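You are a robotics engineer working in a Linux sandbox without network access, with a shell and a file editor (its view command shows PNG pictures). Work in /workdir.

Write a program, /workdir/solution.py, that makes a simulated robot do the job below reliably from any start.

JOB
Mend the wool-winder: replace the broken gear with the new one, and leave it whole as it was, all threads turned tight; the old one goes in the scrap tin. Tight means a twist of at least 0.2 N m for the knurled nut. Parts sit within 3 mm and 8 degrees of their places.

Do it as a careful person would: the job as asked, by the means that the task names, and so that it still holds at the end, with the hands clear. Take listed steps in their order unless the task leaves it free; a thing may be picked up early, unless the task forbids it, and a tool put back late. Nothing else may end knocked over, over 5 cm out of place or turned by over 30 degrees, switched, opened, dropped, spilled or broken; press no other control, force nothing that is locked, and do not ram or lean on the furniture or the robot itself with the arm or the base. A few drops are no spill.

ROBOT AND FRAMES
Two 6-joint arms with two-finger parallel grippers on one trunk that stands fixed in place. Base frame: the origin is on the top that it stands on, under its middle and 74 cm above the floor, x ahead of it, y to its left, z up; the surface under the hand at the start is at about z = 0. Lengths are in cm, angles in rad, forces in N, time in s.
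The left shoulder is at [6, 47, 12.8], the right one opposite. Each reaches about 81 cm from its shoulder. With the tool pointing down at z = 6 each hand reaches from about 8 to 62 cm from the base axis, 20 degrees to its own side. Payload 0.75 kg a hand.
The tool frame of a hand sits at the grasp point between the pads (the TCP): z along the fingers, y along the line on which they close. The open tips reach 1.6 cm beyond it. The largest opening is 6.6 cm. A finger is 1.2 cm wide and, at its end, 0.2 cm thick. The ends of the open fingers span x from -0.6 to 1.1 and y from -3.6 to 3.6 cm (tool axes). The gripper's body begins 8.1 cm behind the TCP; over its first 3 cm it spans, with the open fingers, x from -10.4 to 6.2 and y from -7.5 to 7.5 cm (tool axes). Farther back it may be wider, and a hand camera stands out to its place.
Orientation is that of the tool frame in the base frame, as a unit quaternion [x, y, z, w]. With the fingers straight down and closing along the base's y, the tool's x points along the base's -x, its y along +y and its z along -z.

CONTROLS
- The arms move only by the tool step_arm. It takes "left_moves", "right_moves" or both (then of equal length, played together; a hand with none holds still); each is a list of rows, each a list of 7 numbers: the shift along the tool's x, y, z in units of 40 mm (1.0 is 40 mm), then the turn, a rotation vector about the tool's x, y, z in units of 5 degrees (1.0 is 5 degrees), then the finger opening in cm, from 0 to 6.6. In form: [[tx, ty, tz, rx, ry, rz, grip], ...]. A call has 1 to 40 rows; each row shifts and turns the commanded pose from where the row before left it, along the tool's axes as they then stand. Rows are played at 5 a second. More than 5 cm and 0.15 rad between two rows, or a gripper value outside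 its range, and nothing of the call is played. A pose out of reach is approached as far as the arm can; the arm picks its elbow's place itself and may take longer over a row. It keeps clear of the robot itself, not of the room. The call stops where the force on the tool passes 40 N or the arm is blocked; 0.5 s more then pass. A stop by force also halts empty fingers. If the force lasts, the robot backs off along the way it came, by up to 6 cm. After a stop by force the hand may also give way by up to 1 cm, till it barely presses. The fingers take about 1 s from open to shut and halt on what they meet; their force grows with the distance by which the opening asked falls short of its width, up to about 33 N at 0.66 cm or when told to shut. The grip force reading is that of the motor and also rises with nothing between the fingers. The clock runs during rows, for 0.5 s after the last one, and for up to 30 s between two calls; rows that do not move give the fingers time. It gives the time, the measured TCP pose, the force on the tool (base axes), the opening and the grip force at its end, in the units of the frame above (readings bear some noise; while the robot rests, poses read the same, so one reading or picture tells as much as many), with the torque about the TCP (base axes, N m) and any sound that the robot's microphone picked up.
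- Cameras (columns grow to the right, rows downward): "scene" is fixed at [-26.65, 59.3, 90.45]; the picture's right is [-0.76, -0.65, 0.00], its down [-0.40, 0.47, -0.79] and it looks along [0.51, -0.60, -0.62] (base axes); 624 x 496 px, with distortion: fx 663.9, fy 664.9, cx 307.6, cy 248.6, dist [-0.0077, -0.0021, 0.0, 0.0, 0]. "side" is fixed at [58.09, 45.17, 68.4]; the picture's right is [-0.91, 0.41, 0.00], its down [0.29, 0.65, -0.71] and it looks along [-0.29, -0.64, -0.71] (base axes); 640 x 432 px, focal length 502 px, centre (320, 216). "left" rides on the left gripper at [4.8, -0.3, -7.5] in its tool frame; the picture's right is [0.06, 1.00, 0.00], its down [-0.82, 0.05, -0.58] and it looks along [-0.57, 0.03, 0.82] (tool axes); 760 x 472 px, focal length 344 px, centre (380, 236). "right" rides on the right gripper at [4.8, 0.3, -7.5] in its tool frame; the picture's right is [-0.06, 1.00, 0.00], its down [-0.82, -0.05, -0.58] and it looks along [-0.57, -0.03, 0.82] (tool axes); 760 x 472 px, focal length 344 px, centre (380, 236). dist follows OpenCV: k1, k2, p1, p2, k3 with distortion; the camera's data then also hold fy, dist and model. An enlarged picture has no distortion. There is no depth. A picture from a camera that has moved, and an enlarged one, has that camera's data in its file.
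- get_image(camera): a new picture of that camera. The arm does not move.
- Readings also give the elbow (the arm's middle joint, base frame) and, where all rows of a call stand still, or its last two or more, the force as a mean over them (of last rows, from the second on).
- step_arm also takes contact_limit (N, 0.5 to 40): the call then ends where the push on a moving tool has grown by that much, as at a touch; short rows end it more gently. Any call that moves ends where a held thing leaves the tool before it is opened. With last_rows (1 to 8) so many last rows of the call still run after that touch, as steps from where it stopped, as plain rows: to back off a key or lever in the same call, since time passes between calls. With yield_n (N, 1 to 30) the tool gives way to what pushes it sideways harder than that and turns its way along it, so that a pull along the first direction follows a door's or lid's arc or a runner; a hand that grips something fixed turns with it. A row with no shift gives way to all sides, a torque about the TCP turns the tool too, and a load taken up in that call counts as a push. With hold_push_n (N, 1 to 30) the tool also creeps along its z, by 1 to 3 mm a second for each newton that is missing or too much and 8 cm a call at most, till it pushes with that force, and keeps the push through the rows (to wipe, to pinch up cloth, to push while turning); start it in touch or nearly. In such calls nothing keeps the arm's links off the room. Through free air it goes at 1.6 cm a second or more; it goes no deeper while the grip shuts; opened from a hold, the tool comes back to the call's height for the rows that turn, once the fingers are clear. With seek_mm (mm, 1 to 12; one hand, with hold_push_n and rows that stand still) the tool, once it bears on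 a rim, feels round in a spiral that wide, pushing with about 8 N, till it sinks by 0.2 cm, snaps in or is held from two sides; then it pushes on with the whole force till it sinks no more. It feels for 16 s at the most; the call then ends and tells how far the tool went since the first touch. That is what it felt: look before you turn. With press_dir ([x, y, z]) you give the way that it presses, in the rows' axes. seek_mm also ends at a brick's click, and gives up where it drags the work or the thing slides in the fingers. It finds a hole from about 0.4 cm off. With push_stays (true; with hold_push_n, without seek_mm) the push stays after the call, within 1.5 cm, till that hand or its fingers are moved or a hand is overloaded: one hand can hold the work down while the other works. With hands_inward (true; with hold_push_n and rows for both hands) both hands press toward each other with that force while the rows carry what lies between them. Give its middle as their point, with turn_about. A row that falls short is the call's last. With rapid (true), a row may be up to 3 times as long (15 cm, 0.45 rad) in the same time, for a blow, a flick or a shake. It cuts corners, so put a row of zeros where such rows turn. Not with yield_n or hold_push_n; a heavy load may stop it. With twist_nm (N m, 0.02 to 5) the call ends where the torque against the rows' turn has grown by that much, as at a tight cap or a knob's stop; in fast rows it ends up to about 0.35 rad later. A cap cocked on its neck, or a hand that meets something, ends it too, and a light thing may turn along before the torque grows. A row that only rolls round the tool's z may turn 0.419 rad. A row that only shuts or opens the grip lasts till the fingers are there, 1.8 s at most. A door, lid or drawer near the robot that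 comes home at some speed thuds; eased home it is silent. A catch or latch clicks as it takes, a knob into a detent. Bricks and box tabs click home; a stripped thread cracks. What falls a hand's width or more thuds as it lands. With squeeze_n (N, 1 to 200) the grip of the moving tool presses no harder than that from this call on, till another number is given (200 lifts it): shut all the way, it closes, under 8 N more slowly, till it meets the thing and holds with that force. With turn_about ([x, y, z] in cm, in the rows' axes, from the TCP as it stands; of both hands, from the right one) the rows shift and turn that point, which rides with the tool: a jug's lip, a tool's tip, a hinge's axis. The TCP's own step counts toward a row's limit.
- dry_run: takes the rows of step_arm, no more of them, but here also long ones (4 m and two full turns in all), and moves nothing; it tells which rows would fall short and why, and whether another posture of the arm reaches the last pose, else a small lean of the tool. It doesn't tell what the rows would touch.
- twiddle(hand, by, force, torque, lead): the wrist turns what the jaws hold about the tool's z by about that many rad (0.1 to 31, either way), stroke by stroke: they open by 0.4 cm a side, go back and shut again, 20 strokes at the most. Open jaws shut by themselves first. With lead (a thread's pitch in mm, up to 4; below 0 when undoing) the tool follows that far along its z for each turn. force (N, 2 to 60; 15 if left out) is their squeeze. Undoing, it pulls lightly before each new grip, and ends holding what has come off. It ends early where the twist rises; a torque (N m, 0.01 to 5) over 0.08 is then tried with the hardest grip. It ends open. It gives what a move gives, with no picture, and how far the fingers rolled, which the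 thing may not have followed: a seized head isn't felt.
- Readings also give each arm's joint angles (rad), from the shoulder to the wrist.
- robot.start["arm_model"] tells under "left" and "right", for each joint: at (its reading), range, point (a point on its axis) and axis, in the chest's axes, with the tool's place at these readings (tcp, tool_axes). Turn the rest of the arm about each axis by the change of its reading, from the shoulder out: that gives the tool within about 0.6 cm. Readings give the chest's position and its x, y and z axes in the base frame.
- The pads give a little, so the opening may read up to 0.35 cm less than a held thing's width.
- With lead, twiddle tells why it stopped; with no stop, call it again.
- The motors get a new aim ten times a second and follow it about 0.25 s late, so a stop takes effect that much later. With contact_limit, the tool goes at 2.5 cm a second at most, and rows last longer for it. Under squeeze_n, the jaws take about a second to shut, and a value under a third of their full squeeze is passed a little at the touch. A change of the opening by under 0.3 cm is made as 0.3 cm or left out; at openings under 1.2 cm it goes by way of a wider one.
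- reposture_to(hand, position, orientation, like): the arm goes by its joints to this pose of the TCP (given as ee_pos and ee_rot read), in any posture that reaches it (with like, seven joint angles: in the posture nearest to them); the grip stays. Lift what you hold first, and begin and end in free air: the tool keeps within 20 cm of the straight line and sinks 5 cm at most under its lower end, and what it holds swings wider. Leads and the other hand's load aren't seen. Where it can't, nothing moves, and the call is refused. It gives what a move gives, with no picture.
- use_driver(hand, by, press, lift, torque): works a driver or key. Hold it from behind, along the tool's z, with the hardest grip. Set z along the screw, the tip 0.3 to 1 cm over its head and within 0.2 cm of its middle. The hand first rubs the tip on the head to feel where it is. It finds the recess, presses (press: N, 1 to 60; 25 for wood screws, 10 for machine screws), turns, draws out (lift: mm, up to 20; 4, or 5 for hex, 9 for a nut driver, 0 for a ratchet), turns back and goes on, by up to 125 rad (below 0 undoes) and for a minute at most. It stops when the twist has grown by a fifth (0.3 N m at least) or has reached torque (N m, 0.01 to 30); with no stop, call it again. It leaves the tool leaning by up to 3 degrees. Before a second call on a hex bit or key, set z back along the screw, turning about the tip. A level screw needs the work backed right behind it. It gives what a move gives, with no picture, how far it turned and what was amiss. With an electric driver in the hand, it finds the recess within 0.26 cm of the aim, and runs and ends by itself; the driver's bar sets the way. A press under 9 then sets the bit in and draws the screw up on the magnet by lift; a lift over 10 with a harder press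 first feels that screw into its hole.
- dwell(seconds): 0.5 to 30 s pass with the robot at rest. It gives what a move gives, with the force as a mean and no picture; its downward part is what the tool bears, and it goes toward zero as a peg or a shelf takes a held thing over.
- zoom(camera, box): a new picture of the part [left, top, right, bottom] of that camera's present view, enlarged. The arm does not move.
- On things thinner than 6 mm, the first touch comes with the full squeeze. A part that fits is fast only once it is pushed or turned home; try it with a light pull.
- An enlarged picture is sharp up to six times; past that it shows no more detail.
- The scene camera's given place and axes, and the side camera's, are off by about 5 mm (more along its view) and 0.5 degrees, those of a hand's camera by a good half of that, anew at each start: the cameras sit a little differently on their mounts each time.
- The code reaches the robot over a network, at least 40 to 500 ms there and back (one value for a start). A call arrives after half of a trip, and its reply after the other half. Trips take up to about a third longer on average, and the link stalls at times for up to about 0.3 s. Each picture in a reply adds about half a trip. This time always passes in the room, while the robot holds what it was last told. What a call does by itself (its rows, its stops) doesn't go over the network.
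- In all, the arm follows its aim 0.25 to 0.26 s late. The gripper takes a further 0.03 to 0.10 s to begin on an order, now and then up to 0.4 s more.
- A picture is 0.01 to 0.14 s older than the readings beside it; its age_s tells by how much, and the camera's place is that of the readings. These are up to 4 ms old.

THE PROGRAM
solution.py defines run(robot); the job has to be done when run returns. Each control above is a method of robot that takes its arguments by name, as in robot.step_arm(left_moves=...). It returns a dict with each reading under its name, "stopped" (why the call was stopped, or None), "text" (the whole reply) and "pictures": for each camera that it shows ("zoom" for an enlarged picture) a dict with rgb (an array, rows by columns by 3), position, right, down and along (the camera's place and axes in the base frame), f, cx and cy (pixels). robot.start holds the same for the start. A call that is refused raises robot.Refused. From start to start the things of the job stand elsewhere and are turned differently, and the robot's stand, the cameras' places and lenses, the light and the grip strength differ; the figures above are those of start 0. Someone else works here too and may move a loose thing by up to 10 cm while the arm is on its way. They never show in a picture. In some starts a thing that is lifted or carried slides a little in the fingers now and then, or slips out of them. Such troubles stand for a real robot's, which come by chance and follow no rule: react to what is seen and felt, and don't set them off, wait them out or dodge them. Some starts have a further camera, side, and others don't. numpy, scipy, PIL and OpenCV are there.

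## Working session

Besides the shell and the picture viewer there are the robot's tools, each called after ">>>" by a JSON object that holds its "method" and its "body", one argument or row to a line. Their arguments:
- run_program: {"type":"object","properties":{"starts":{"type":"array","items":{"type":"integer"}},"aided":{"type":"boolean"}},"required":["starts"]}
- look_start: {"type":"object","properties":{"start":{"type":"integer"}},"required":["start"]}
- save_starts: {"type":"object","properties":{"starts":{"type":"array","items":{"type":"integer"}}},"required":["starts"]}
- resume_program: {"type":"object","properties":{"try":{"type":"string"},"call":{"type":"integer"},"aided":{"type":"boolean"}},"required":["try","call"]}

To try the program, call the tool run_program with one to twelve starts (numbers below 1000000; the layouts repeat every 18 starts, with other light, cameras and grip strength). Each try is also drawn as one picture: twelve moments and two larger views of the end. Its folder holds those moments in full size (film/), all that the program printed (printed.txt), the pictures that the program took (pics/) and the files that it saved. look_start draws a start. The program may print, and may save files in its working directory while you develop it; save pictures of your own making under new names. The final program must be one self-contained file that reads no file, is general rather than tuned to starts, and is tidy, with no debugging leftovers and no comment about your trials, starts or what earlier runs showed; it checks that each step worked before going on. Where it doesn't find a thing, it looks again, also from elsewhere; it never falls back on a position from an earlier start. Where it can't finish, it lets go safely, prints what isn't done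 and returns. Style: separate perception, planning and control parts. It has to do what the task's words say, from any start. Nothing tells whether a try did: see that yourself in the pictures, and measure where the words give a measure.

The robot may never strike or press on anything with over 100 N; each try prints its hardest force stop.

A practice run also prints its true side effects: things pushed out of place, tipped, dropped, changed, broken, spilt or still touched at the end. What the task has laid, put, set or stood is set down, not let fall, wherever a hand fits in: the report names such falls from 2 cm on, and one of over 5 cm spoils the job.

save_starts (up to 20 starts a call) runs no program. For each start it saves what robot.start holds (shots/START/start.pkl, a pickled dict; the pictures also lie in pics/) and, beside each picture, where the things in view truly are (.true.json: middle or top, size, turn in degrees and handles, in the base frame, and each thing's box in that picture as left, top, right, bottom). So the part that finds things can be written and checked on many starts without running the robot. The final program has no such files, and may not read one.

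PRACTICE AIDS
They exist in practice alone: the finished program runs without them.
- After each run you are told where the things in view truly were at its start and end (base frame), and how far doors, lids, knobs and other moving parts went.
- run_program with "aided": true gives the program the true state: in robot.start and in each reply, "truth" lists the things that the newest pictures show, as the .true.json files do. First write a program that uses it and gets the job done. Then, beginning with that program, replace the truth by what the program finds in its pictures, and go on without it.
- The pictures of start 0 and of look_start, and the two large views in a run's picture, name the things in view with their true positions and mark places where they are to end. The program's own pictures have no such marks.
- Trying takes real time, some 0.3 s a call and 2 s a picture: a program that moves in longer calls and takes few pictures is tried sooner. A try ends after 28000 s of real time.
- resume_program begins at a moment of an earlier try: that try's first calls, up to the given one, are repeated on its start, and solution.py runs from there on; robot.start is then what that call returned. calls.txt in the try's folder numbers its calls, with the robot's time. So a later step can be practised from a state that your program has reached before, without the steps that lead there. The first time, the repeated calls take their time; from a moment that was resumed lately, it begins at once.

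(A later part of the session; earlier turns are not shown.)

```bash
cd /workdir && cat src/h_plan.py
```

```text
# ======================================================================================
# Planning: grasps, places to put things, and routes
# ======================================================================================

PITCHES = (0.0, 0.2, -0.2, 0.4, -0.4, 0.6, -0.6)
HOLD_SPOTS = [(-3.8, BRIDGE_TOP), (-2.4, BRIDGE_TOP), (0.5, BRIDGE_TOP), (NUT_X[1] + 0.7, 6.3), (10.6, BRIDGE_TOP)]
BACK_OFF = 7.0


def room(movers, things, limit):
    """The least distance from the movers to the things or the board, or limit if that is less."""
    for mover in movers:
        skin = mover.skin()
        limit = min(limit, skin[:, 2].min() - BOARD_Z)
        for thing in things:
            if np.linalg.norm(mover.pose(mover.middle) - thing.pose(thing.middle)) < mover.radius + thing.radius + limit:
                limit = min(thing.nearest(skin, limit), mover.nearest(thing.skin(), limit))
    return limit


def hand_fits(tool, gap, things):
    return all(room([hand_at(tool.shifted(rise * UP), gap)], things, 1.0) > 0.35 for rise in (0.5, 2.5))


def opening(part, place=None):
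    """How far the fingers open to take a part, or to leave it at a place."""
    return min(OPEN, part.width + {None: 1.8, "tin": 0.5}.get(place, 1.3))


def effort(arm, tool, rise):
    """How awkward a pose is for an arm that must also rise from it; infinite if it can't be done."""
    low, high = arm.as_read(tool), arm.as_read(tool.shifted(rise * UP))
    if not (arm.chain.reaches(low, 1.5) and arm.chain.reaches(high, 1.0)):
        return np.inf
    span, _, roll = arm.chain.posture(low)
    return 0.3 * abs(roll) + 0.15 * max(span - 54, 0) + 0.15 * max(30 - span, 0)


def askew(tool, bench):
    """A cost for not closing across the winder, from where the hand's camera sees it best."""
    return 0.8 * abs(tool.R[:, 1] @ bench.base.pose.R[:, 0])


def cheapest(options, works):
    """Of (cost, option) pairs, the cheapest whose option works."""
    for cost, option in sorted(options, key=lambda pair: pair[0]):
        if cost < np.inf and works(option):
            return cost, option
    return np.inf, None


def grasp_on(part, turn, pitch):
    """The tool's pose in a part's frame."""
    tool = Pose(R=rot_z(turn) @ DOWN @ rot([0.0, pitch, 0.0]))
    height = part.tips + 0.7 * np.cos(pitch) + 0.6 * abs(np.sin(pitch))
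    return tool.shifted(height * UP - tool([part.pad, 0.0, PINCH[2]]))


def rise_from(part):
    """How far a part must rise to be free of where it is."""
    return {"seat": part.clear, "holder": 2.0, "tin": 2.6}.get(part.place, 1.0) + 0.6


def grasp_options(bench, arm, part):
    """The ways in which an arm might take a part, with their costs, the cheapest first."""
    options, rise = [], max(rise_from(part), part.top - part.tips + 0.6)
    for pitch, turn in itertools.product(PITCHES, circle(part.grips)):
        if abs(pitch) <= part.most_pitch:
            grasp = grasp_on(part, turn, pitch)
            tool = part.pose @ grasp
            cost = 3 * abs(pitch) + 6 * pitch ** 2 + askew(tool, bench) * (part.place == "seat")
            options.append((cost + effort(arm, tool, rise), pitch, grasp))
    return sorted((option for option in options if option[0] < np.inf), key=lambda option: option[0])


def can_take(bench, arm, part, things):
    return any(hand_fits(part.pose @ grasp, opening(part), things + [part])
               for _, pitch, grasp in grasp_options(bench, arm, part) if abs(pitch) < 0.3)


class Target:
    """Where a part is to go, as an offset from a thing. entry and clear are as for a part's seat."""

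    def __init__(self, place, anchor, offset, entry=0.0, clear=0.0):
        self.place, self.anchor, self.offset, self.entry, self.clear = place, anchor, offset, entry, clear

    @property
    def pose(self):
        return self.anchor.pose @ self.offset


def place_of(bench, part, place):
    """The target for a part on its seat, in the holder or in the tin."""
    if place == "seat":
        return Target(place, bench.base, part.seat.shifted(part.rest * UP), part.entry - part.rest,
                      part.clear - part.rest)
    if place == "holder":
        return Target(place, bench.holder, flat(0, 0, HOLDER_SEAT), 2.0, 2.0)
    return Target(place, bench.tin, flat(0, 0, TIN_FLOOR), 0.0, 2.6)


def plan_target(bench, arm, part, grasp, place):
    """The best turn at which to put a part on its seat, in the holder or in the tin."""
    options, things = [], bench.things(part)
    for turn in circle(part.sides):
        target = place_of(bench, part, place)
        target.offset = target.offset @ flat(0, 0, 0, turn)
        tool = target.pose @ grasp
        options.append((effort(arm, tool, target.clear + 0.6) + askew(tool, bench) * (place == "seat"), target))
    return cheapest(options, lambda target: hand_fits(target.pose @ grasp, opening(part, place), things))


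def bare_places(bench, arm, part, things, other):
    """Poses on the board that leave room round a part, with their costs, the cheapest first."""
    taken = cKDTree(bench.board.pose.inv()(np.vstack([thing.skin() for thing in things]))[:, :2])
    grid = np.stack(np.meshgrid(np.arange(-32, 33, 2.0), np.arange(-23, 4, 1.5), [BOARD_Z]), -1).reshape(-1, 3)
    spots = bench.board.pose(grid)
    cost = 0.04 * np.linalg.norm(spots - part.pose.p, axis=1)
    if not other:
        cost += 0.1 * np.maximum(10 - np.abs(spots[:, 1]), 0)
    for user in filter(None, (arm, other)):
        cost += 0.3 * np.maximum(np.linalg.norm((spots - user.chain.shoulder)[:, :2], axis=1) - 52, 0)
    grid, cost = (a[(cost < 8) & (spots[:, 0] > 19)] for a in (grid, cost))
    footprint, places = np.unique(part.points.round(1) * (1, 1, 0), axis=0), []
    for turn in circle(24) if part.sides == 1 else [0.0]:
        points = (grid[:, None] + footprint @ rot_z(turn).T)[..., :2]
        free = np.minimum(taken.query(points, distance_upper_bound=4.5)[0],
                          1.5 + np.min((35, 25) - np.abs(points), -1)).min(1)
        total = cost + 0.6 * np.maximum(4.5 - free, 0) + 4 * np.maximum(2.2 - free, 0)
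        places += [(total[k], flat(*grid[k], turn)) for k in np.flatnonzero(free > 1.2)]
    return sorted(places, key=lambda place: place[0])


def plan_parking(bench, arm, part, grasp, other=None):
    """A bare place on the board for a part; with other, one from which this other arm can take it on."""
    things = bench.things(part) + [body for owner, body in bench.reserved.items() if owner is not part]
    best, best_cost = None, np.inf
    for cost, place in bare_places(bench, arm, part, things, other):
        if cost + 0.3 >= best_cost:
            break
        targets = [Target("board", bench.board, place @ flat(0, 0, 0, turn), 0.0, 1.0)
                   for turn in circle(min(part.sides, 8))]
        options = [(cost + effort(arm, target.pose @ grasp, part.top - part.tips + 1.5), target) for target in targets]
        cost, target = cheapest([option for option in options if option[0] < best_cost],
                                lambda target: hand_fits(target.pose @ grasp, opening(part), things))
        if target and (not other or can_take(bench, other, part.at(target.pose), things)):
            best, best_cost = target, cost
    return best_cost, best


def reserve_room(bench, arms):
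    """Keep room on the board for the long bridge, and for the broken gear if it may have to change arms."""
    gear, bridge = bench.parts["broken gear"], bench.parts["bridge"]
    relay = nearer(arms, bench.base.pose(gear.seat.p)) is not nearer(arms, bench.tin.pose.p)
    for part in [gear] * relay + [bridge]:
        plans = [plan_parking(bench, arm, part, grasp_on(part, 0.0, 0.0), other if part is gear else None)
                 for arm, other in (arms, arms[::-1]) if part is gear or can_take(bench, arm, part, [])]
        _, target = min(plans, key=lambda plan: plan[0], default=(0, None))
        if target:
            bench.reserved[part] = part.at(target.pose)


def backed_off(tool, distance):
    return tool.shifted(-distance * tool.R[:, 2])


def hold_options(bench, arm, part):
    """Poses in which shut fingers can keep the winder down while a part is pulled off, the cheapest first."""
    winder, crank, pull_x = bench.base.pose, bench.parts["crank"], part.seat.p[0]
    way = np.sign(winder.R[:, 0] @ (part.pose.p - arm.chain.shoulder))
    options = []
    for x, z in HOLD_SPOTS + [(LARGE_X, HUB_TOP + crank.top)] * (crank.place == "seat"):
        press = max((25 * (14 + end * pull_x) - 15 * 14) / (14 + end * x) for end in (-1, 1))
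        if way * (pull_x - x) < 3 or press > 32:
            continue
        for heading, tilt, turn in itertools.product(np.arange(-3, 4) * 0.4, (0.45, 0.65, 0.85, 1.0), circle(8)):
            yaw = winder.yaw + heading + np.pi * (way < 0)
            tool = tool_at([0, 0, 0], yaw + turn, tilt * np.cross(-UP, rot_z(yaw)[:, 0]))
            tool = tool.shifted(winder([x, 0, z]) - tool(FINGER_END))
            if arm.chain.reaches(arm.as_read(backed_off(tool, BACK_OFF))):
                cost = 3.5 * tilt ** 2 + 0.5 * abs(heading) + 0.1 * max(press - 15, 0)
                options.append((cost + effort(arm, tool, 1), tool))
    return sorted((option for option in options if option[0] < np.inf), key=lambda option: option[0])


def plan_hold(bench, holds, part, puller):
    """The cheapest of the holds that keeps clear of the things and of the pulling hand."""
    if not holds:
        return np.inf, None
    things, pulling = bench.things(), [hand_at(puller.shifted(rise * UP), part.width) for rise in (0, 2.5)]
    corners = hand_at(Pose(), 0).points[::5]
    near = pulling[0].distance(np.vstack([tool(corners) for _, tool in holds])).reshape(len(holds), -1).min(1)

    def fits(tool):
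        hands = [hand_at(backed_off(tool, back), 0) for back in (0, BACK_OFF / 2, BACK_OFF)]
        return (room([hand_at(tool.shifted(1.3 * UP), 0)], things, 1.0) > 0.7 and room(hands[:2], pulling, 1.0) > 0.7
                and room(hands[2:], things + pulling, 2.5) > 2.0)

    return cheapest([hold for hold, distance in zip(holds, near) if distance > 0.9], fits)


class Move:
    """One arm's taking of a part to a target; hold is the other hand's pose if the part has to be pulled off."""

    def __init__(self, arm, grasp, target, hold):
        self.arm, self.grasp, self.target, self.hold = arm, grasp, target, hold


def plan_grasps(bench, arm, other, part):
    """For each pitch of the tool the best grasp, with its cost and with the other hand's hold if it needs one."""
    options, things, tight, best = grasp_options(bench, arm, part), bench.things(), part.fast, {}
    holds = hold_options(bench, other, part) if tight and options else []
    for cost, pitch, grasp in options:
        rivals = [found[0] for key, found in best.items() if tight or key == pitch]
        tool, least = part.pose @ grasp, holds[0][0] if holds else 0.0
        if cost + least < min(rivals, default=np.inf) and hand_fits(tool, opening(part), things):
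            extra, hold = plan_hold(bench, holds, part, tool) if tight else (0.0, None)
            if cost + extra < min(rivals, default=np.inf):
                best[pitch] = cost + extra, grasp, hold
    return list(best.values())


def plan_onward(bench, arm, other, part, grasp, place, relay):
    """Where an arm can put a part: at a place, or, as a relay, on the board for the other arm to take it there."""
    if relay:
        if nearer([arm, other], place_of(bench, part, place).pose.p) is arm:
            return np.inf, None
        return plan_parking(bench, arm, part, grasp, other)
    return plan_parking(bench, arm, part, grasp) if place == "board" else plan_target(bench, arm, part, grasp, place)


def plan_move(bench, arms, part, place):
    """The easiest way to take a part to a place, or else to where the other arm can take it on."""
    options = [(*option, arm, other) for arm, other in (arms, arms[::-1])
               for option in plan_grasps(bench, arm, other, part)]
    for relay in (False,) if place == "board" else (False, True):
        best, best_cost = None, np.inf
        for cost, grasp, hold, arm, other in sorted(options, key=lambda option: option[0]):
            if cost + 0.5 < best_cost:
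                extra, target = plan_onward(bench, arm, other, part, grasp, place, relay)
                if cost + extra < best_cost:
                    best, best_cost = Move(arm, grasp, target, hold), cost + extra
        if best:
            return best
    bench.reserved.clear()
    raise Trouble(f"no arm can take the {part.name}")


def within_reach(arm, tool):
    """The pose, leaning away from the shoulder as far as it must for the arm to get there."""
    axis = np.cross(-UP, rot_z(arm.chain.bearing(tool.p))[:, 0])
    for lean in np.arange(0, 1.0, 0.05):
        leaning = tool.turned(lean * axis, tool.p)
        if arm.chain.posture(arm.as_read(leaning))[0] < arm.chain.upper + arm.chain.fore - 0.8:
            break
    return leaning


def plan_route(arm, goal, things, margin=1.8):
    """The lowest way to a pose, or to just above it, on which the hand and its load keep clear of all things."""
    shapes = [hand_at(Pose(), max(arm.gap, arm.grip))] + ([arm.load.at(arm.hold)] if arm.load else [])
    poses, heights = [arm.pose] + arm.chain.between(arm.pose, goal), []
    for pose in poses:
        for _ in range(25):
            lack = margin - room(moved(shapes, within_reach(arm, pose)), things, margin)
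            if lack <= 0:
                break
            pose = pose.shifted(max(lack, 0.4) * UP)
        heights.append(pose.p[2])
    heights = np.array(heights)
    lifted = np.where(heights > [pose.p[2] for pose in poses], heights, 0)
    cruise = np.maximum(heights, np.maximum(np.r_[0, lifted[:-1]], np.r_[lifted[1:], 0]))
    cruise = np.minimum(np.maximum.accumulate(cruise), np.maximum.accumulate(cruise[::-1])[::-1])
    route = [Pose([*pose.p[:2], z], pose.R) for pose, z in zip(poses + [goal], [*cruise, heights[-1]])]
    return [within_reach(arm, pose) for pose in route]


def viewpoint(arm, point, height):
    """A pose from which a hand's camera has a good view of a point."""
    yaw = arm.chain.bearing(point)
    return within_reach(arm, tool_at([*(point - 0.25 * height * rot_z(yaw)[:, 0] + 2 * rot_z(yaw)[:, 0])[:2], height], yaw))


def nearer(arms, point):
    return min(arms, key=lambda arm: np.linalg.norm(point - arm.chain.shoulder))


def resting_pose(arm):
    way = np.sign(arm.chain.shoulder[1])
    position = np.array([30.0, 40.0 * way, 23.0])
    return tool_at(position, arm.chain.bearing(position) - 0.6 * way)
```

```bash
cd /workdir && cat src/i_arm.py
```

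```text
# ======================================================================================
# Control: one arm
# ======================================================================================

JOINT_SCATTER = np.array([1.3, 2.2, 2.0, 2.5, 2.0, 2.5]) / 1000
JOINT_LAG = np.array([[-4, -27, -10, -4, -4, -4], [4, 9, 10, 4, 4, 4]]) / 1000   # when turning back, and on
LAG_SPREAD = np.array([14, 40, 30, 14, 14, 14]) / 1000
JOINT_STIFFNESS = np.array([170, 265, 230, 60, 60, 16])     # N m / rad
SAG = 0.5
EXACT, FINE, ROUGH = (0.04, 0.1, 0.01), (0.06, 0.15, 0.01), (0.15, 0.3, 0.02)   # sideways, in height, in angle


def joints_to_move(jacobian, miss, within):
    """The joint turns that best remove a miss. Each joint that breaks free lands a little off, so few are used."""
    scale = 1 / np.array([within[0], within[0], within[1], within[2], within[2], within[2]])
    weighted, wanted = jacobian * scale[:, None], miss * scale
    best, best_cost = np.zeros(6), np.inf
    for pattern in range(1, 64):
        used = np.array([pattern >> j & 1 for j in range(6)], bool)
        turns = np.zeros(6)
        turns[used] = np.linalg.lstsq(weighted[:, used], wanted, rcond=None)[0]
        cost = np.sum((weighted @ turns - wanted) ** 2) + np.sum((weighted * JOINT_SCATTER)[:, used] ** 2)
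        if cost < best_cost:
            best, best_cost = turns, cost
    return best


def is_within(miss, within, factor=1.0):
    return np.all(np.array([np.hypot(*miss[:2]), abs(miss[2]), np.linalg.norm(miss[3:])]) < np.multiply(within, factor))


class Link:
    """The robot and its latest readings."""

    def __init__(self, robot):
        self.robot, self.readings, self.sounds, self.arms = robot, dict(robot.start), [], []

    def call(self, name, **arguments):
        try:
            reply = getattr(self.robot, name)(**arguments)
        except self.robot.Refused as refusal:
            raise Trouble(f"refused: {refusal}")
        self.readings.update(reply)
        self.sounds += str(reply.get("heard", "")).replace(",", " ").split()
        return reply


class Arm:
    """Moves one hand to true poses, allowing for joint friction and for the error of its readings."""

    def __init__(self, link, side):
        self.link, self.side = link, side
        link.arms.append(self)
        start = link.robot.start
        self.chain = Chain(start["arm_model"][side], Pose(start["chest position"], np.transpose(start["chest axes"])))
        self.command, self.grip, self.lag = self.read(), OPEN, JOINT_LAG.copy()
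        self.nominal_mount = self.read().inv() @ View(start["pictures"][side]).camera
        self.mount = self.nominal_mount
        self.misreading, self.fixed_at = Misreading(self.chain), None
        self.push, self.strain = 0.0, np.zeros(6)         # the force that it is told to push with, and the joints' share
        self.load = self.hold = self.first_hold = None    # the part in the hand, and its pose in the tool's frame

    def reading(self, name):
        return self.link.readings[f"{self.side}_{name}"]

    @property
    def gap(self):
        return self.reading("finger_gap")

    @property
    def force(self):
        return np.array(self.reading("contact_force"))

    @property
    def twist(self):
        """The torque with which the hand turns something clockwise."""
        return -self.read().R[:, 2] @ self.reading("ft_torque")

    def holds(self, part):
        return self.grip < self.gap and abs(self.gap - part.width) < 0.3 + 0.12 * part.width

    def read(self):
        return Pose(self.reading("ee_pos"), Rotation.from_quat(self.reading("ee_rot")).as_matrix())

    @property
    def pose(self):
        return self.as_true(self.read())

    def as_true(self, read):
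        return displaced(read, self.misreading.at(read))

    def as_read(self, pose):
        return displaced(pose, -self.misreading.at(pose))

    def jacobian(self):
        return self.chain.jacobian(self.read())

    @property
    def focus(self):
        """The point in the tool's frame that has to be placed well."""
        return self.hold.p if self.load else PINCH

    def miss(self, goal):
        pose = self.pose
        return np.r_[goal(self.focus) - pose(self.focus), rotvec(goal.R @ pose.R.T)]

    def look(self):
        view = View(self.link.call("get_image", camera=self.side)["pictures"][self.side])
        view.read = view.camera @ self.nominal_mount.inv()
        view.tool = self.as_true(view.read)
        view.camera = view.tool @ self.mount
        hide_fingers(view, view.tool, self.gap)
        return view

    def calibrate_mount(self):
        view = View(self.link.call("get_image", camera=self.side)["pictures"][self.side])
        self.mount, share = find_mount(view, self.nominal_mount, self.gap)
        return share > 0.6

    def doubt(self):
        """How far the hand may be from where it is thought to be."""
        if self.fixed_at is None:
            return 2.0
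        change = difference(self.read(), self.fixed_at)
        return min(0.15 + 0.02 * np.linalg.norm(change[:3]) + 0.1 * np.linalg.norm(change[3:]), 0.6)

    def correct(self, view, motion, sure):
        """Take note that a picture was taken from a pose that differs by motion from the one believed."""
        view.camera, view.tool = motion @ view.camera, motion @ view.tool
        self.misreading.learn(view.read, difference(view.tool, view.read), sure)
        self.fixed_at = view.read
        if self.load:
            self.load.pose = view.screens[-1].pose = view.tool @ self.hold

    def play(self, rows, end, **options):
        """Play rows that bring the commanded pose to end. Tells whether they were stopped by the twist."""
        for first in range(0, len(rows), 40):
            reply = self.link.call("step_arm", **{self.side + "_moves": rows[first:first + 40]}, **options)
            if reply["stopped"] or "out of reach" in reply["text"]:
                for arm in self.link.arms if reply["stopped"] else [self]:
                    arm.command, arm.push, arm.strain = arm.read(), 0.0, np.zeros(6)
                if reply["stopped"] and "twist_nm" in options:
                    return True
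                raise Trouble(reply["stopped"] or "a pose is out of reach")
        self.command = end
        return False

    def row(self, shift=(0, 0, 0), turn=(0, 0, 0)):
        return [*(float(s) / 4 for s in shift), *(float(t) / 5 for t in np.degrees(turn)), float(self.grip)]

    def send(self, commands, step):
        rows, at = [], self.command
        for command in commands:
            turn = rotvec(at.R.T @ command.R)
            count = int(np.ceil(max(np.linalg.norm(command.p - at.p) / step, np.linalg.norm(turn) / 0.145) - 1e-6))
            rows += [self.row((at.R @ rot(turn * k / count)).T @ (command.p - at.p) / count, turn / count)
                     for k in range(count)]
            at = command
        self.play(rows or [self.row()], at)

    def travel(self, route):
        self.push, self.strain = 0.0, np.zeros(6)
        self.send([self.as_read(pose).shifted(SAG * UP) for pose in route], step=3.2)

    def nudge(self, goal, within=FINE, step=0.8, free=True, push=0.0):
        """A short straight move, with each joint commanded past its goal by what its friction holds back.

        For a push, upwards or else downwards, the joints are also strained so that no sideways force comes with it.
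        """
        start, jacobian = self.read(), self.jacobian()
        at_focus = jacobian + np.r_[np.cross(jacobian[3:].T, start.R @ self.focus).T, np.zeros((3, 6))]
        needed = joints_to_move(at_focus, self.miss(goal), within)
        ahead, middle = np.linalg.solve(jacobian, difference(self.command, start)) - self.strain, self.lag.mean(0)
        still = middle + 0.6 * (np.clip(ahead, *self.lag) - middle)
        lead = np.where(needed == 0, still, np.where(needed > 0, self.lag[1], self.lag[0]))
        self.push, self.strain = abs(push), push * at_focus[2] / 100 / JOINT_STIFFNESS
        commands = [displaced(start, jacobian @ (needed + lead + self.strain))]
        if free and np.linalg.norm((jacobian @ needed)[:3]) > 0.6:
            commands.insert(0, displaced(start, jacobian @ (middle + 0.8 * (lead - middle))))
        self.send(commands, step)
        if free:
            ahead = np.linalg.solve(self.jacobian(), difference(self.command, self.read()))
            for j in np.flatnonzero(needed):
                way = int(needed[j] > 0)
                change = np.clip(ahead[j] - self.lag[way, j], -0.02, 0.02)
                self.lag[way, j] += 0.4 * change
                self.lag[:, j] += 0.15 * change
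            self.lag = np.clip(self.lag, JOINT_LAG - LAG_SPREAD, JOINT_LAG + LAG_SPREAD)

    def settle(self, goal, within=FINE, tries=6):
        """Nudge through free air until the hand is close to a pose."""
        for attempt in range(tries):
            if is_within(self.miss(goal), within, 1 + 0.08 * attempt):
                return
            self.nudge(goal, within)

    def relax(self):
        """Stop pushing on whatever the hand touches."""
        self.push, self.strain = 0.0, np.zeros(6)
        self.send([displaced(self.read(), self.jacobian() @ self.lag.mean(0))], step=1.0)

    def back_off(self):
        """Leave what the fingers touch or stand round, going back along them."""
        self.relax()
        lifted = self.pose.shifted(0.7 * UP)
        self.travel([lifted, within_reach(self, backed_off(lifted, BACK_OFF - 1))])

    def slide(self, distance, stride, force=4, line=None, resume=False, sound=None):
        """Go straight up, or down for a negative distance. Tells whether the hand got there, or the sound was heard.

        While it is free it keeps to line. Where it is held back it gives way sideways and pushes, up to force.
        """
        way, push, R = np.sign(distance), self.push * resume, (line or self.pose).R
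        end = self.pose(self.focus)[2] + distance
        self.link.sounds.clear()
        for _ in range(40):
            at = self.pose(self.focus)
            lead = min(way * (end - at[2]), 0.2 if push else stride)
            if way * (end - at[2]) < 0.1:
                return True
            aim = np.array([*(line(self.focus) if line and not push else at)[:2], at[2] + way * lead])
            try:
                self.nudge(Pose(aim - R @ self.focus, R), (0.06, 0.08, 0.012), free=False, push=way * push)
            except Trouble:
                if sound not in self.link.sounds:
                    raise
            gain, felt = way * (self.pose(self.focus)[2] - at[2]), np.linalg.norm(self.force)
            if sound in self.link.sounds:
                return True
            if gain > max(0.35 * lead, 0.15):
                push = max(push - 10 * max(gain - 0.2, 0), 0.0)
            elif push >= force or felt > 35:
                break
            else:
                push = min(push + (4 if push and felt < 22 else 1.5), force)
        return False

    def wiggle(self, radius, twist):
        """Circle the command sideways, and rock it about the vertical, keeping up the push."""
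        middle, about = self.command, self.command(self.focus)
        ring = [middle.turned(twist * np.sin(angle) * UP, about).shifted(radius * rot_z(angle)[:, 0])
                for angle in circle(8)]
        self.send(ring + [middle], step=1.0)

    @property
    def roll(self):
        return self.chain.posture(self.command)[2]

    def roll_to(self, roll, per_row=0.41, **options):
        """Turn the last joint alone. Tells whether the twist stopped it."""
        turn = self.roll - roll
        count = max(1, int(np.ceil(abs(turn) / per_row)))
        return self.play([self.row(turn=(0, 0, turn / count))] * count, self.command @ flat(0, 0, 0, turn), **options)

    def set_grip(self, gap, **options):
        self.grip = gap
        self.play([self.row()], self.command, **options)
```

```bash
cd /workdir && cat src/j_skills.py src/z_job.py
```

```text
# ======================================================================================
# Control: the skills of the two arms
# ======================================================================================

STROKE, NUT_GAP = 2.8, 3.6      # a stroke on a nut runs between these rolls of the wrist; the opening between strokes
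TIGHT = 0.27                    # N m, with a margin for the noise of the reading
FEEL = [(0.0, 0.0)] * 2 + [radius * rot_z(angle)[:2, 0] for radius, first in ((0.12, 0.0), (0.22, 0.6))
                           for angle in first + circle(5) * 2]


class Hands:
    """Takes, carries, fits and turns the parts."""

    def __init__(self, robot):
        self.link, self.bench = Link(robot), Bench()
        self.arms = [Arm(self.link, "left"), Arm(self.link, "right")]
        self.eyes = Eyes(self.link, self.arms, self.bench)
        self.at_work = list(self.arms)

    def other(self, arm):
        return self.arms[arm is self.arms[0]]

    def fly(self, arm, goal, alone=True):
        """Go through free air to a pose, or to just above it. The other arm makes way first."""
        other = self.other(arm)
        if alone:
            self.rest(other)
        if arm not in self.at_work:
            self.at_work.append(arm)
        arm.travel(plan_route(arm, goal, self.bench.things() + [hand_at(other.pose, other.gap)]))

    def rest(self, arm):
        if arm in self.at_work:
            self.fly(arm, resting_pose(arm), alone=False)
            self.at_work.remove(arm)

    def line_up(self, arm, thing, goal, within=FINE):
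        """Look at a thing and correct until the hand is at goal(), a pose that depends on what is seen."""
        for attempt in range(6):
            self.eyes.watch(arm, thing)
            miss = arm.miss(goal())
            if is_within(miss, within, 1.6 + 0.3 * attempt):
                return
            arm.settle(goal(), within if np.linalg.norm(miss[:3]) < 1.5 else ROUGH)
        raise Trouble("the hand does not come to rest where it should")

    def hunt(self, thing):
        """Look for a thing where it was last, and then all over the board."""
        bench, last = self.bench, thing.pose
        grid = [bench.board.pose([x, y, BOARD_Z]) for x in np.arange(-30, 31, 15) for y in (-22, -11, -1)]
        for spot in [last.p] + sorted(grid, key=lambda spot: np.linalg.norm(spot - last.p)):
            arm = nearer(self.arms, spot)
            arm.grip = arm.grip if arm.load else OPEN
            self.fly(arm, viewpoint(arm, spot, 13))
            thing.pose = flat(*spot[:2], BOARD_Z, last.yaw)
            if self.eyes.locate(self.eyes.look(arm), thing, radius=13, least=0.6):
                return
        thing.pose = last
        raise Trouble("a thing is nowhere to be seen")

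    # ---- taking ----

    def reach_for(self, arm, part, grasp, gap):
        """Bring the open fingers round a part."""
        def above():
            return (part.pose @ grasp).shifted((part.top - part.tips + 0.6) * UP)

        arm.grip = gap
        self.fly(arm, above())
        self.line_up(arm, part, above)
        tool = part.pose @ grasp
        arm.slide(tool.p[2] - arm.pose.p[2], stride=0.9, line=tool)
        if arm.pose.p[2] > tool.p[2] + 0.35:
            raise Trouble(f"the fingers do not get round the {part.name}")
        self.eyes.watch(arm, part)
        arm.settle(part.pose @ grasp, (0.09, 0.2, 0.02), tries=4)

    def grip(self, arm, part):
        arm.set_grip(0.0, squeeze_n=part.squeeze)
        if not arm.holds(part):
            raise Trouble(f"the fingers have missed the {part.name}")

    def withdraw(self, arm, part):
        """Raise the open fingers above a part."""
        arm.slide(part.top - part.tips + 0.7, stride=2.0, force=8, line=arm.pose)

    def take(self, part, move):
        arm, screwed = move.arm, part.fit == "thread" and part.place == "seat"
        if screwed:
            self.loosen(arm, part)
        self.reach_for(arm, part, move.grasp, opening(part))
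        hold, top = arm.pose.inv() @ part.pose, arm.pose.p[2] + rise_from(part)
        hold.p[1] = 0.0
        self.grip(arm, part)
        if move.hold:
            self.pull_off(arm, part, move.hold)
        elif screwed:
            self.lift_nut(arm, part)
        for _ in range(3):
            if arm.slide(max(top - arm.pose.p[2], 0.0), stride=0.7, force=8):
                break
            arm.wiggle(0.4, 0.03)
        else:
            raise Trouble(f"the {part.name} does not come free")
        if not arm.holds(part):
            raise Trouble(f"the {part.name} has stayed behind")
        arm.load, arm.hold, arm.first_hold, part.place = part, hold, hold, "hand"
        self.bench.reserved.pop(part, None)
        self.eyes.look(arm)
        if move.hold:
            self.rest(self.other(arm))

    def press_with_tips(self, arm, pose, force):
        """Come to a pose on the winder along the shut fingers, and press down there."""
        arm.grip = 0.0
        self.fly(arm, backed_off(pose, BACK_OFF).shifted(0.8 * UP), alone=False)
        self.line_up(arm, self.bench.base, lambda: backed_off(pose, BACK_OFF / 2).shifted(0.8 * UP), ROUGH)
        self.line_up(arm, self.bench.base, lambda: pose.shifted(0.5 * UP), ROUGH)
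        arm.slide(-2.5, stride=0.4, force=force, line=pose)

    def pull_off(self, arm, part, hold):
        """Pull a gripped part off its shaft while the other hand keeps the winder down."""
        helper = self.other(arm)
        self.press_with_tips(helper, hold, 20)
        popped = arm.slide(1.6, stride=0.2, force=30, sound="pop")
        part.fast = not popped or (arm.force[2] < -14 and "pop" not in self.link.sounds)
        if part.fast:
            arm.relax()
        helper.back_off()
        if part.fast:
            raise Trouble(f"the {part.name} does not come off")

    # ---- putting ----

    def put(self, arm, target):
        part = arm.load

        def tool(height, aside=(0.0, 0.0)):
            pose = target.pose.shifted([*aside, height])
            if part.teeth and target.place == "seat":
                now = (arm.pose @ arm.hold).yaw - pose.yaw
                pose = pose @ flat(0, 0, 0, now + wrap(self.bench.mesh() - now, part.teeth.pitch))
            return pose @ arm.hold.inv()

        if target.place == "tin":
            self.fly(arm, tool(9.0))
            self.eyes.watch(arm, target.anchor)
        self.fly(arm, tool(target.clear + 0.6))
        if target.entry:
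            if target.clear > target.entry:
                self.line_up(arm, target.anchor, lambda: tool(target.clear + 0.5), ROUGH)
            self.insert(arm, target, tool)
        else:
            self.eyes.look(arm)
            arm.settle(tool(target.clear + 0.3), ROUGH, tries=3)
            arm.slide(tool(-1.2).p[2] - arm.pose.p[2], stride=0.4, line=tool(0.0))
            if self.height(arm, target) > 1.0:
                raise Trouble(f"something is in the way of the {part.name}")
        self.release(arm, target.place)

    def height(self, arm, target):
        return (arm.pose @ arm.hold).p[2] - target.pose.p[2]

    def insert(self, arm, target, tool):
        """Lower a part onto its pin or into its hole; where it catches, lift it and try a little to the side."""
        over = target.entry + 0.25
        for aside in FEEL:
            self.line_up(arm, target.anchor, lambda: tool(over, aside), EXACT)
            arm.slide(target.entry - 0.5 - self.height(arm, target), stride=0.4)
            self.eyes.watch(arm, target.anchor)
            if self.height(arm, target) < target.entry - 0.22 and self.bring_home(arm, target):
                return
            if not arm.slide(over + 0.2 - self.height(arm, target), stride=0.5, force=8):
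                break
        raise Trouble(f"the {arm.load.name} does not go in")

    def bring_home(self, arm, target):
        """Push a part that has entered all the way down, shaking it where it sticks."""
        part = arm.load
        for shake in (0.0, 0.3, 0.5, 0.7):
            if shake:
                arm.wiggle(shake, 0.1 if part.teeth else 0.02)
            arm.slide(-self.height(arm, target) - 0.8, stride=0.4, force=4 + 6 * shake, resume=shake > 0)
            self.eyes.watch(arm, target.anchor)
            if part.fit == "push" and self.height(arm, target) < 0.45:
                part.fast = arm.slide(-1.5, stride=0.2, force=32, resume=True, sound="snap")
                if part.fast:
                    return True
            elif self.height(arm, target) < 0.2:
                return True
        return False

    def release(self, arm, place):
        part = arm.load
        arm.relax()
        part.pose, part.place, arm.load = arm.pose @ arm.hold, place, None
        arm.set_grip(opening(part, place))
        self.withdraw(arm, part)
        self.eyes.watch(arm, part)

    # ---- nuts ----

    def reach_for_stroke(self, arm, nut, roll):
        yaw = arm.chain.bearing(nut.pose.p) + roll
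        self.reach_for(arm, nut, grasp_on(nut, yaw - nut.pose.yaw, 0.0), NUT_GAP)

    def swing_back(self, arm, nut, roll):
        """Let go, turn back, and bring the wrist's axis onto that of the nut, so that a stroke drags nothing."""
        arm.set_grip(NUT_GAP)
        arm.roll_to(roll)
        self.eyes.watch(arm, nut)
        arm.settle(nut.pose @ grasp_on(nut, yaw_and_lean(arm.pose)[0] - nut.pose.yaw, 0.0), (0.08, 0.15, 0.015), tries=4)

    def loosen(self, arm, nut):
        """Undo a nut until it no longer rises."""
        self.reach_for_stroke(arm, nut, -STROKE)
        for _ in range(9):
            last = self.bench.height(nut) > NUT_FREE - 0.1
            self.grip(arm, nut)
            arm.roll_to(STROKE)
            if last:
                break
            self.swing_back(arm, nut, -STROKE)
        arm.set_grip(NUT_GAP)
        self.withdraw(arm, nut)

    def lift_nut(self, arm, nut):
        """Lift a gripped nut a little, and see that the winder does not come with it."""
        start, seated = arm.pose, nut.pose
        arm.slide(0.5, stride=0.25)
        nut.pose = seated.shifted(arm.pose.p - start.p)
        self.eyes.watch(arm, self.bench.base)
        if arm.pose.p[2] < start.p[2] + 0.22:
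            nut.pose = seated
            raise Trouble(f"the {nut.name} is still on its thread")

    def tighten(self, nut):
        """Run a nut down, slowly towards the end, and then turn it tight."""
        arm = nearer(self.arms, nut.pose.p)
        self.reach_for_stroke(arm, nut, STROKE)
        for _ in range(12):
            self.grip(arm, nut)
            per_row = 0.41 if self.bench.height(nut) > 0.3 else 0.16
            if arm.roll_to(0.35 - STROKE, per_row, twist_nm=0.1) and self.turn_tight(arm):
                break
            self.swing_back(arm, nut, STROKE)
        else:
            raise Trouble(f"the {nut.name} does not get tight")
        arm.set_grip(NUT_GAP)
        self.withdraw(arm, nut)
        self.eyes.watch(arm, nut)
        if self.bench.height(nut) > 0.3:
            raise Trouble(f"the {nut.name} has jammed above the bridge")

    def turn_tight(self, arm):
        """Turn on in small steps. Tells whether the twist has risen to what is asked for."""
        twists = [0.0]
        while len(twists) < 7 and np.mean(twists[-2:]) < TIGHT + 0.06:
            arm.roll_to(arm.roll - 0.05)
            twists.append(arm.twist)
        arm.relax()
        return np.mean(sorted(twists)[-2:]) > TIGHT


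# ======================================================================================
# The job
# ======================================================================================

STEPS = [("cone", "board"), ("guide", "holder"), ("turntable", "board"), ("crank", "board"), ("crank's nut", "board"),
         ("guide's nut", "board"), ("bridge", "board"), ("broken gear", "tin"), ("new gear", "seat"), ("bridge", "seat"),
         ("crank's nut", "seat"), ("guide's nut", "seat"), ("crank's nut", "tight"), ("guide's nut", "tight"),
         ("guide", "seat"), ("crank", "seat"), ("turntable", "seat"), ("cone", "seat")]
WORDS = {"board": "take the {} off", "holder": "take the {} out", "tin": "put the {} in the scrap tin",
         "seat": "fit the {}", "tight": "tighten the {}"}


class Job:
    """Runs the steps in their order, and puts right what goes wrong on the way."""

    def __init__(self, robot):
        self.hands = Hands(robot)
        self.bench, self.arms, self.eyes = self.hands.bench, self.hands.arms, self.hands.eyes
        self.missing, self.steps = [], list(STEPS)

    def insist(self, action, *arguments):
        for attempt in range(7):
            try:
                if attempt:
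                    self.recover(set_down=attempt % 2 == 0)
                self.find_missing()
                return action(*arguments)
            except Trouble as trouble:
                print(f"Trouble: {trouble}.")
                if isinstance(trouble, Lost) and trouble.thing not in self.missing:
                    self.missing.append(trouble.thing)
        raise Trouble("too many attempts have failed")

    def recover(self, set_down):
        """Bring the hands clear of what they touch. A part that is still held is kept, or set down to be taken anew."""
        for arm in sorted(self.hands.at_work, key=lambda arm: arm.gap):
            part = arm.load
            if part:
                part.pose = arm.pose @ arm.hold
            if part and not arm.holds(part):
                part.place = arm.load = None
                self.missing.append(part)
            if arm.load and self.bench.socket(part, -0.25):
                arm.slide(-3.0, stride=0.4)
                self.hands.release(arm, self.bench.socket(part, 0.0))
            elif arm.load:
                arm.relax()
                arm.slide(2.0, stride=0.7, force=8)
            else:
                if arm.grip < arm.gap - 0.5:
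                    arm.relax()
                    arm.set_grip(min(OPEN, arm.gap + 1.0))
                arm.back_off()
        for arm in self.arms:
            if arm.load and set_down:
                self.put_held(arm, "board")

    def find_missing(self):
        while self.missing:
            thing = self.missing[0]
            if isinstance(thing, Part):
                thing.place = None
            self.hands.hunt(thing)
            if isinstance(thing, Part):
                thing.place = "board"
            self.missing.pop(0)

    def get_ready(self):
        for arm in self.arms:
            seen = arm.calibrate_mount()
            arm.travel(arm.chain.between(arm.pose, resting_pose(arm)))
            if not (seen or arm.calibrate_mount()):
                raise Trouble("a hand's camera does not show its fingers")
        self.hands.at_work.clear()
        self.eyes.survey()
        for arm in self.arms:
            self.hands.fly(arm, viewpoint(arm, self.bench.base.pose([-5.0, 0.0, 0.0]), 18))
            self.eyes.watch(arm, self.bench.base)
        self.missing.append(self.bench.parts["new gear"])
        self.find_missing()
        reserve_room(self.bench, self.arms)

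    def put_held(self, arm, place):
        """Put what an arm holds at a place, or else on the board."""
        for where, relay in ((place, False), (place, place != "board"), ("board", False)):
            _, target = plan_onward(self.bench, arm, self.hands.other(arm), arm.load, arm.hold.inv(), where, relay)
            if target:
                return self.hands.put(arm, target)
        raise Trouble(f"there is no room for the {arm.load.name}")

    def bring(self, part, place):
        for _ in range(4):
            if part.place == place and (place != "seat" or self.bench.is_home(part)):
                return
            if part.place == "hand":
                self.put_held(self.arms[self.arms[1].load is part], place)
            else:
                move = plan_move(self.bench, self.arms, part, place)
                self.hands.take(part, move)
                self.hands.put(move.arm, move.target)
        raise Trouble(f"the {part.name} does not stay where it is put")

    def do_next_step(self):
        name, goal = self.steps[0]
        if goal == "tight":
            self.insist(self.hands.tighten, self.bench.parts[name])
        else:
            self.insist(self.bring, self.bench.parts[name], goal)
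        self.steps.pop(0)

    def finish(self):
        """Let go of anything that is still held, and take the hands away."""
        if self.steps:
            self.recover(set_down=True)
        for arm in self.arms:
            arm.grip = arm.grip if arm.load else OPEN
            self.hands.rest(arm)


def run(robot):
    job = Job(robot)
    try:
        job.insist(job.get_ready)
        while job.steps:
            job.do_next_step()
    except Trouble as trouble:
        print(f"Giving up: {trouble}. Not done: " + "; ".join(WORDS[goal].format(name) for name, goal in job.steps))
    try:
        job.finish()
    except Trouble as trouble:
        print(f"The hands could not be cleared: {trouble}.")
    if not job.steps:
        print("The winder is mended.")
```

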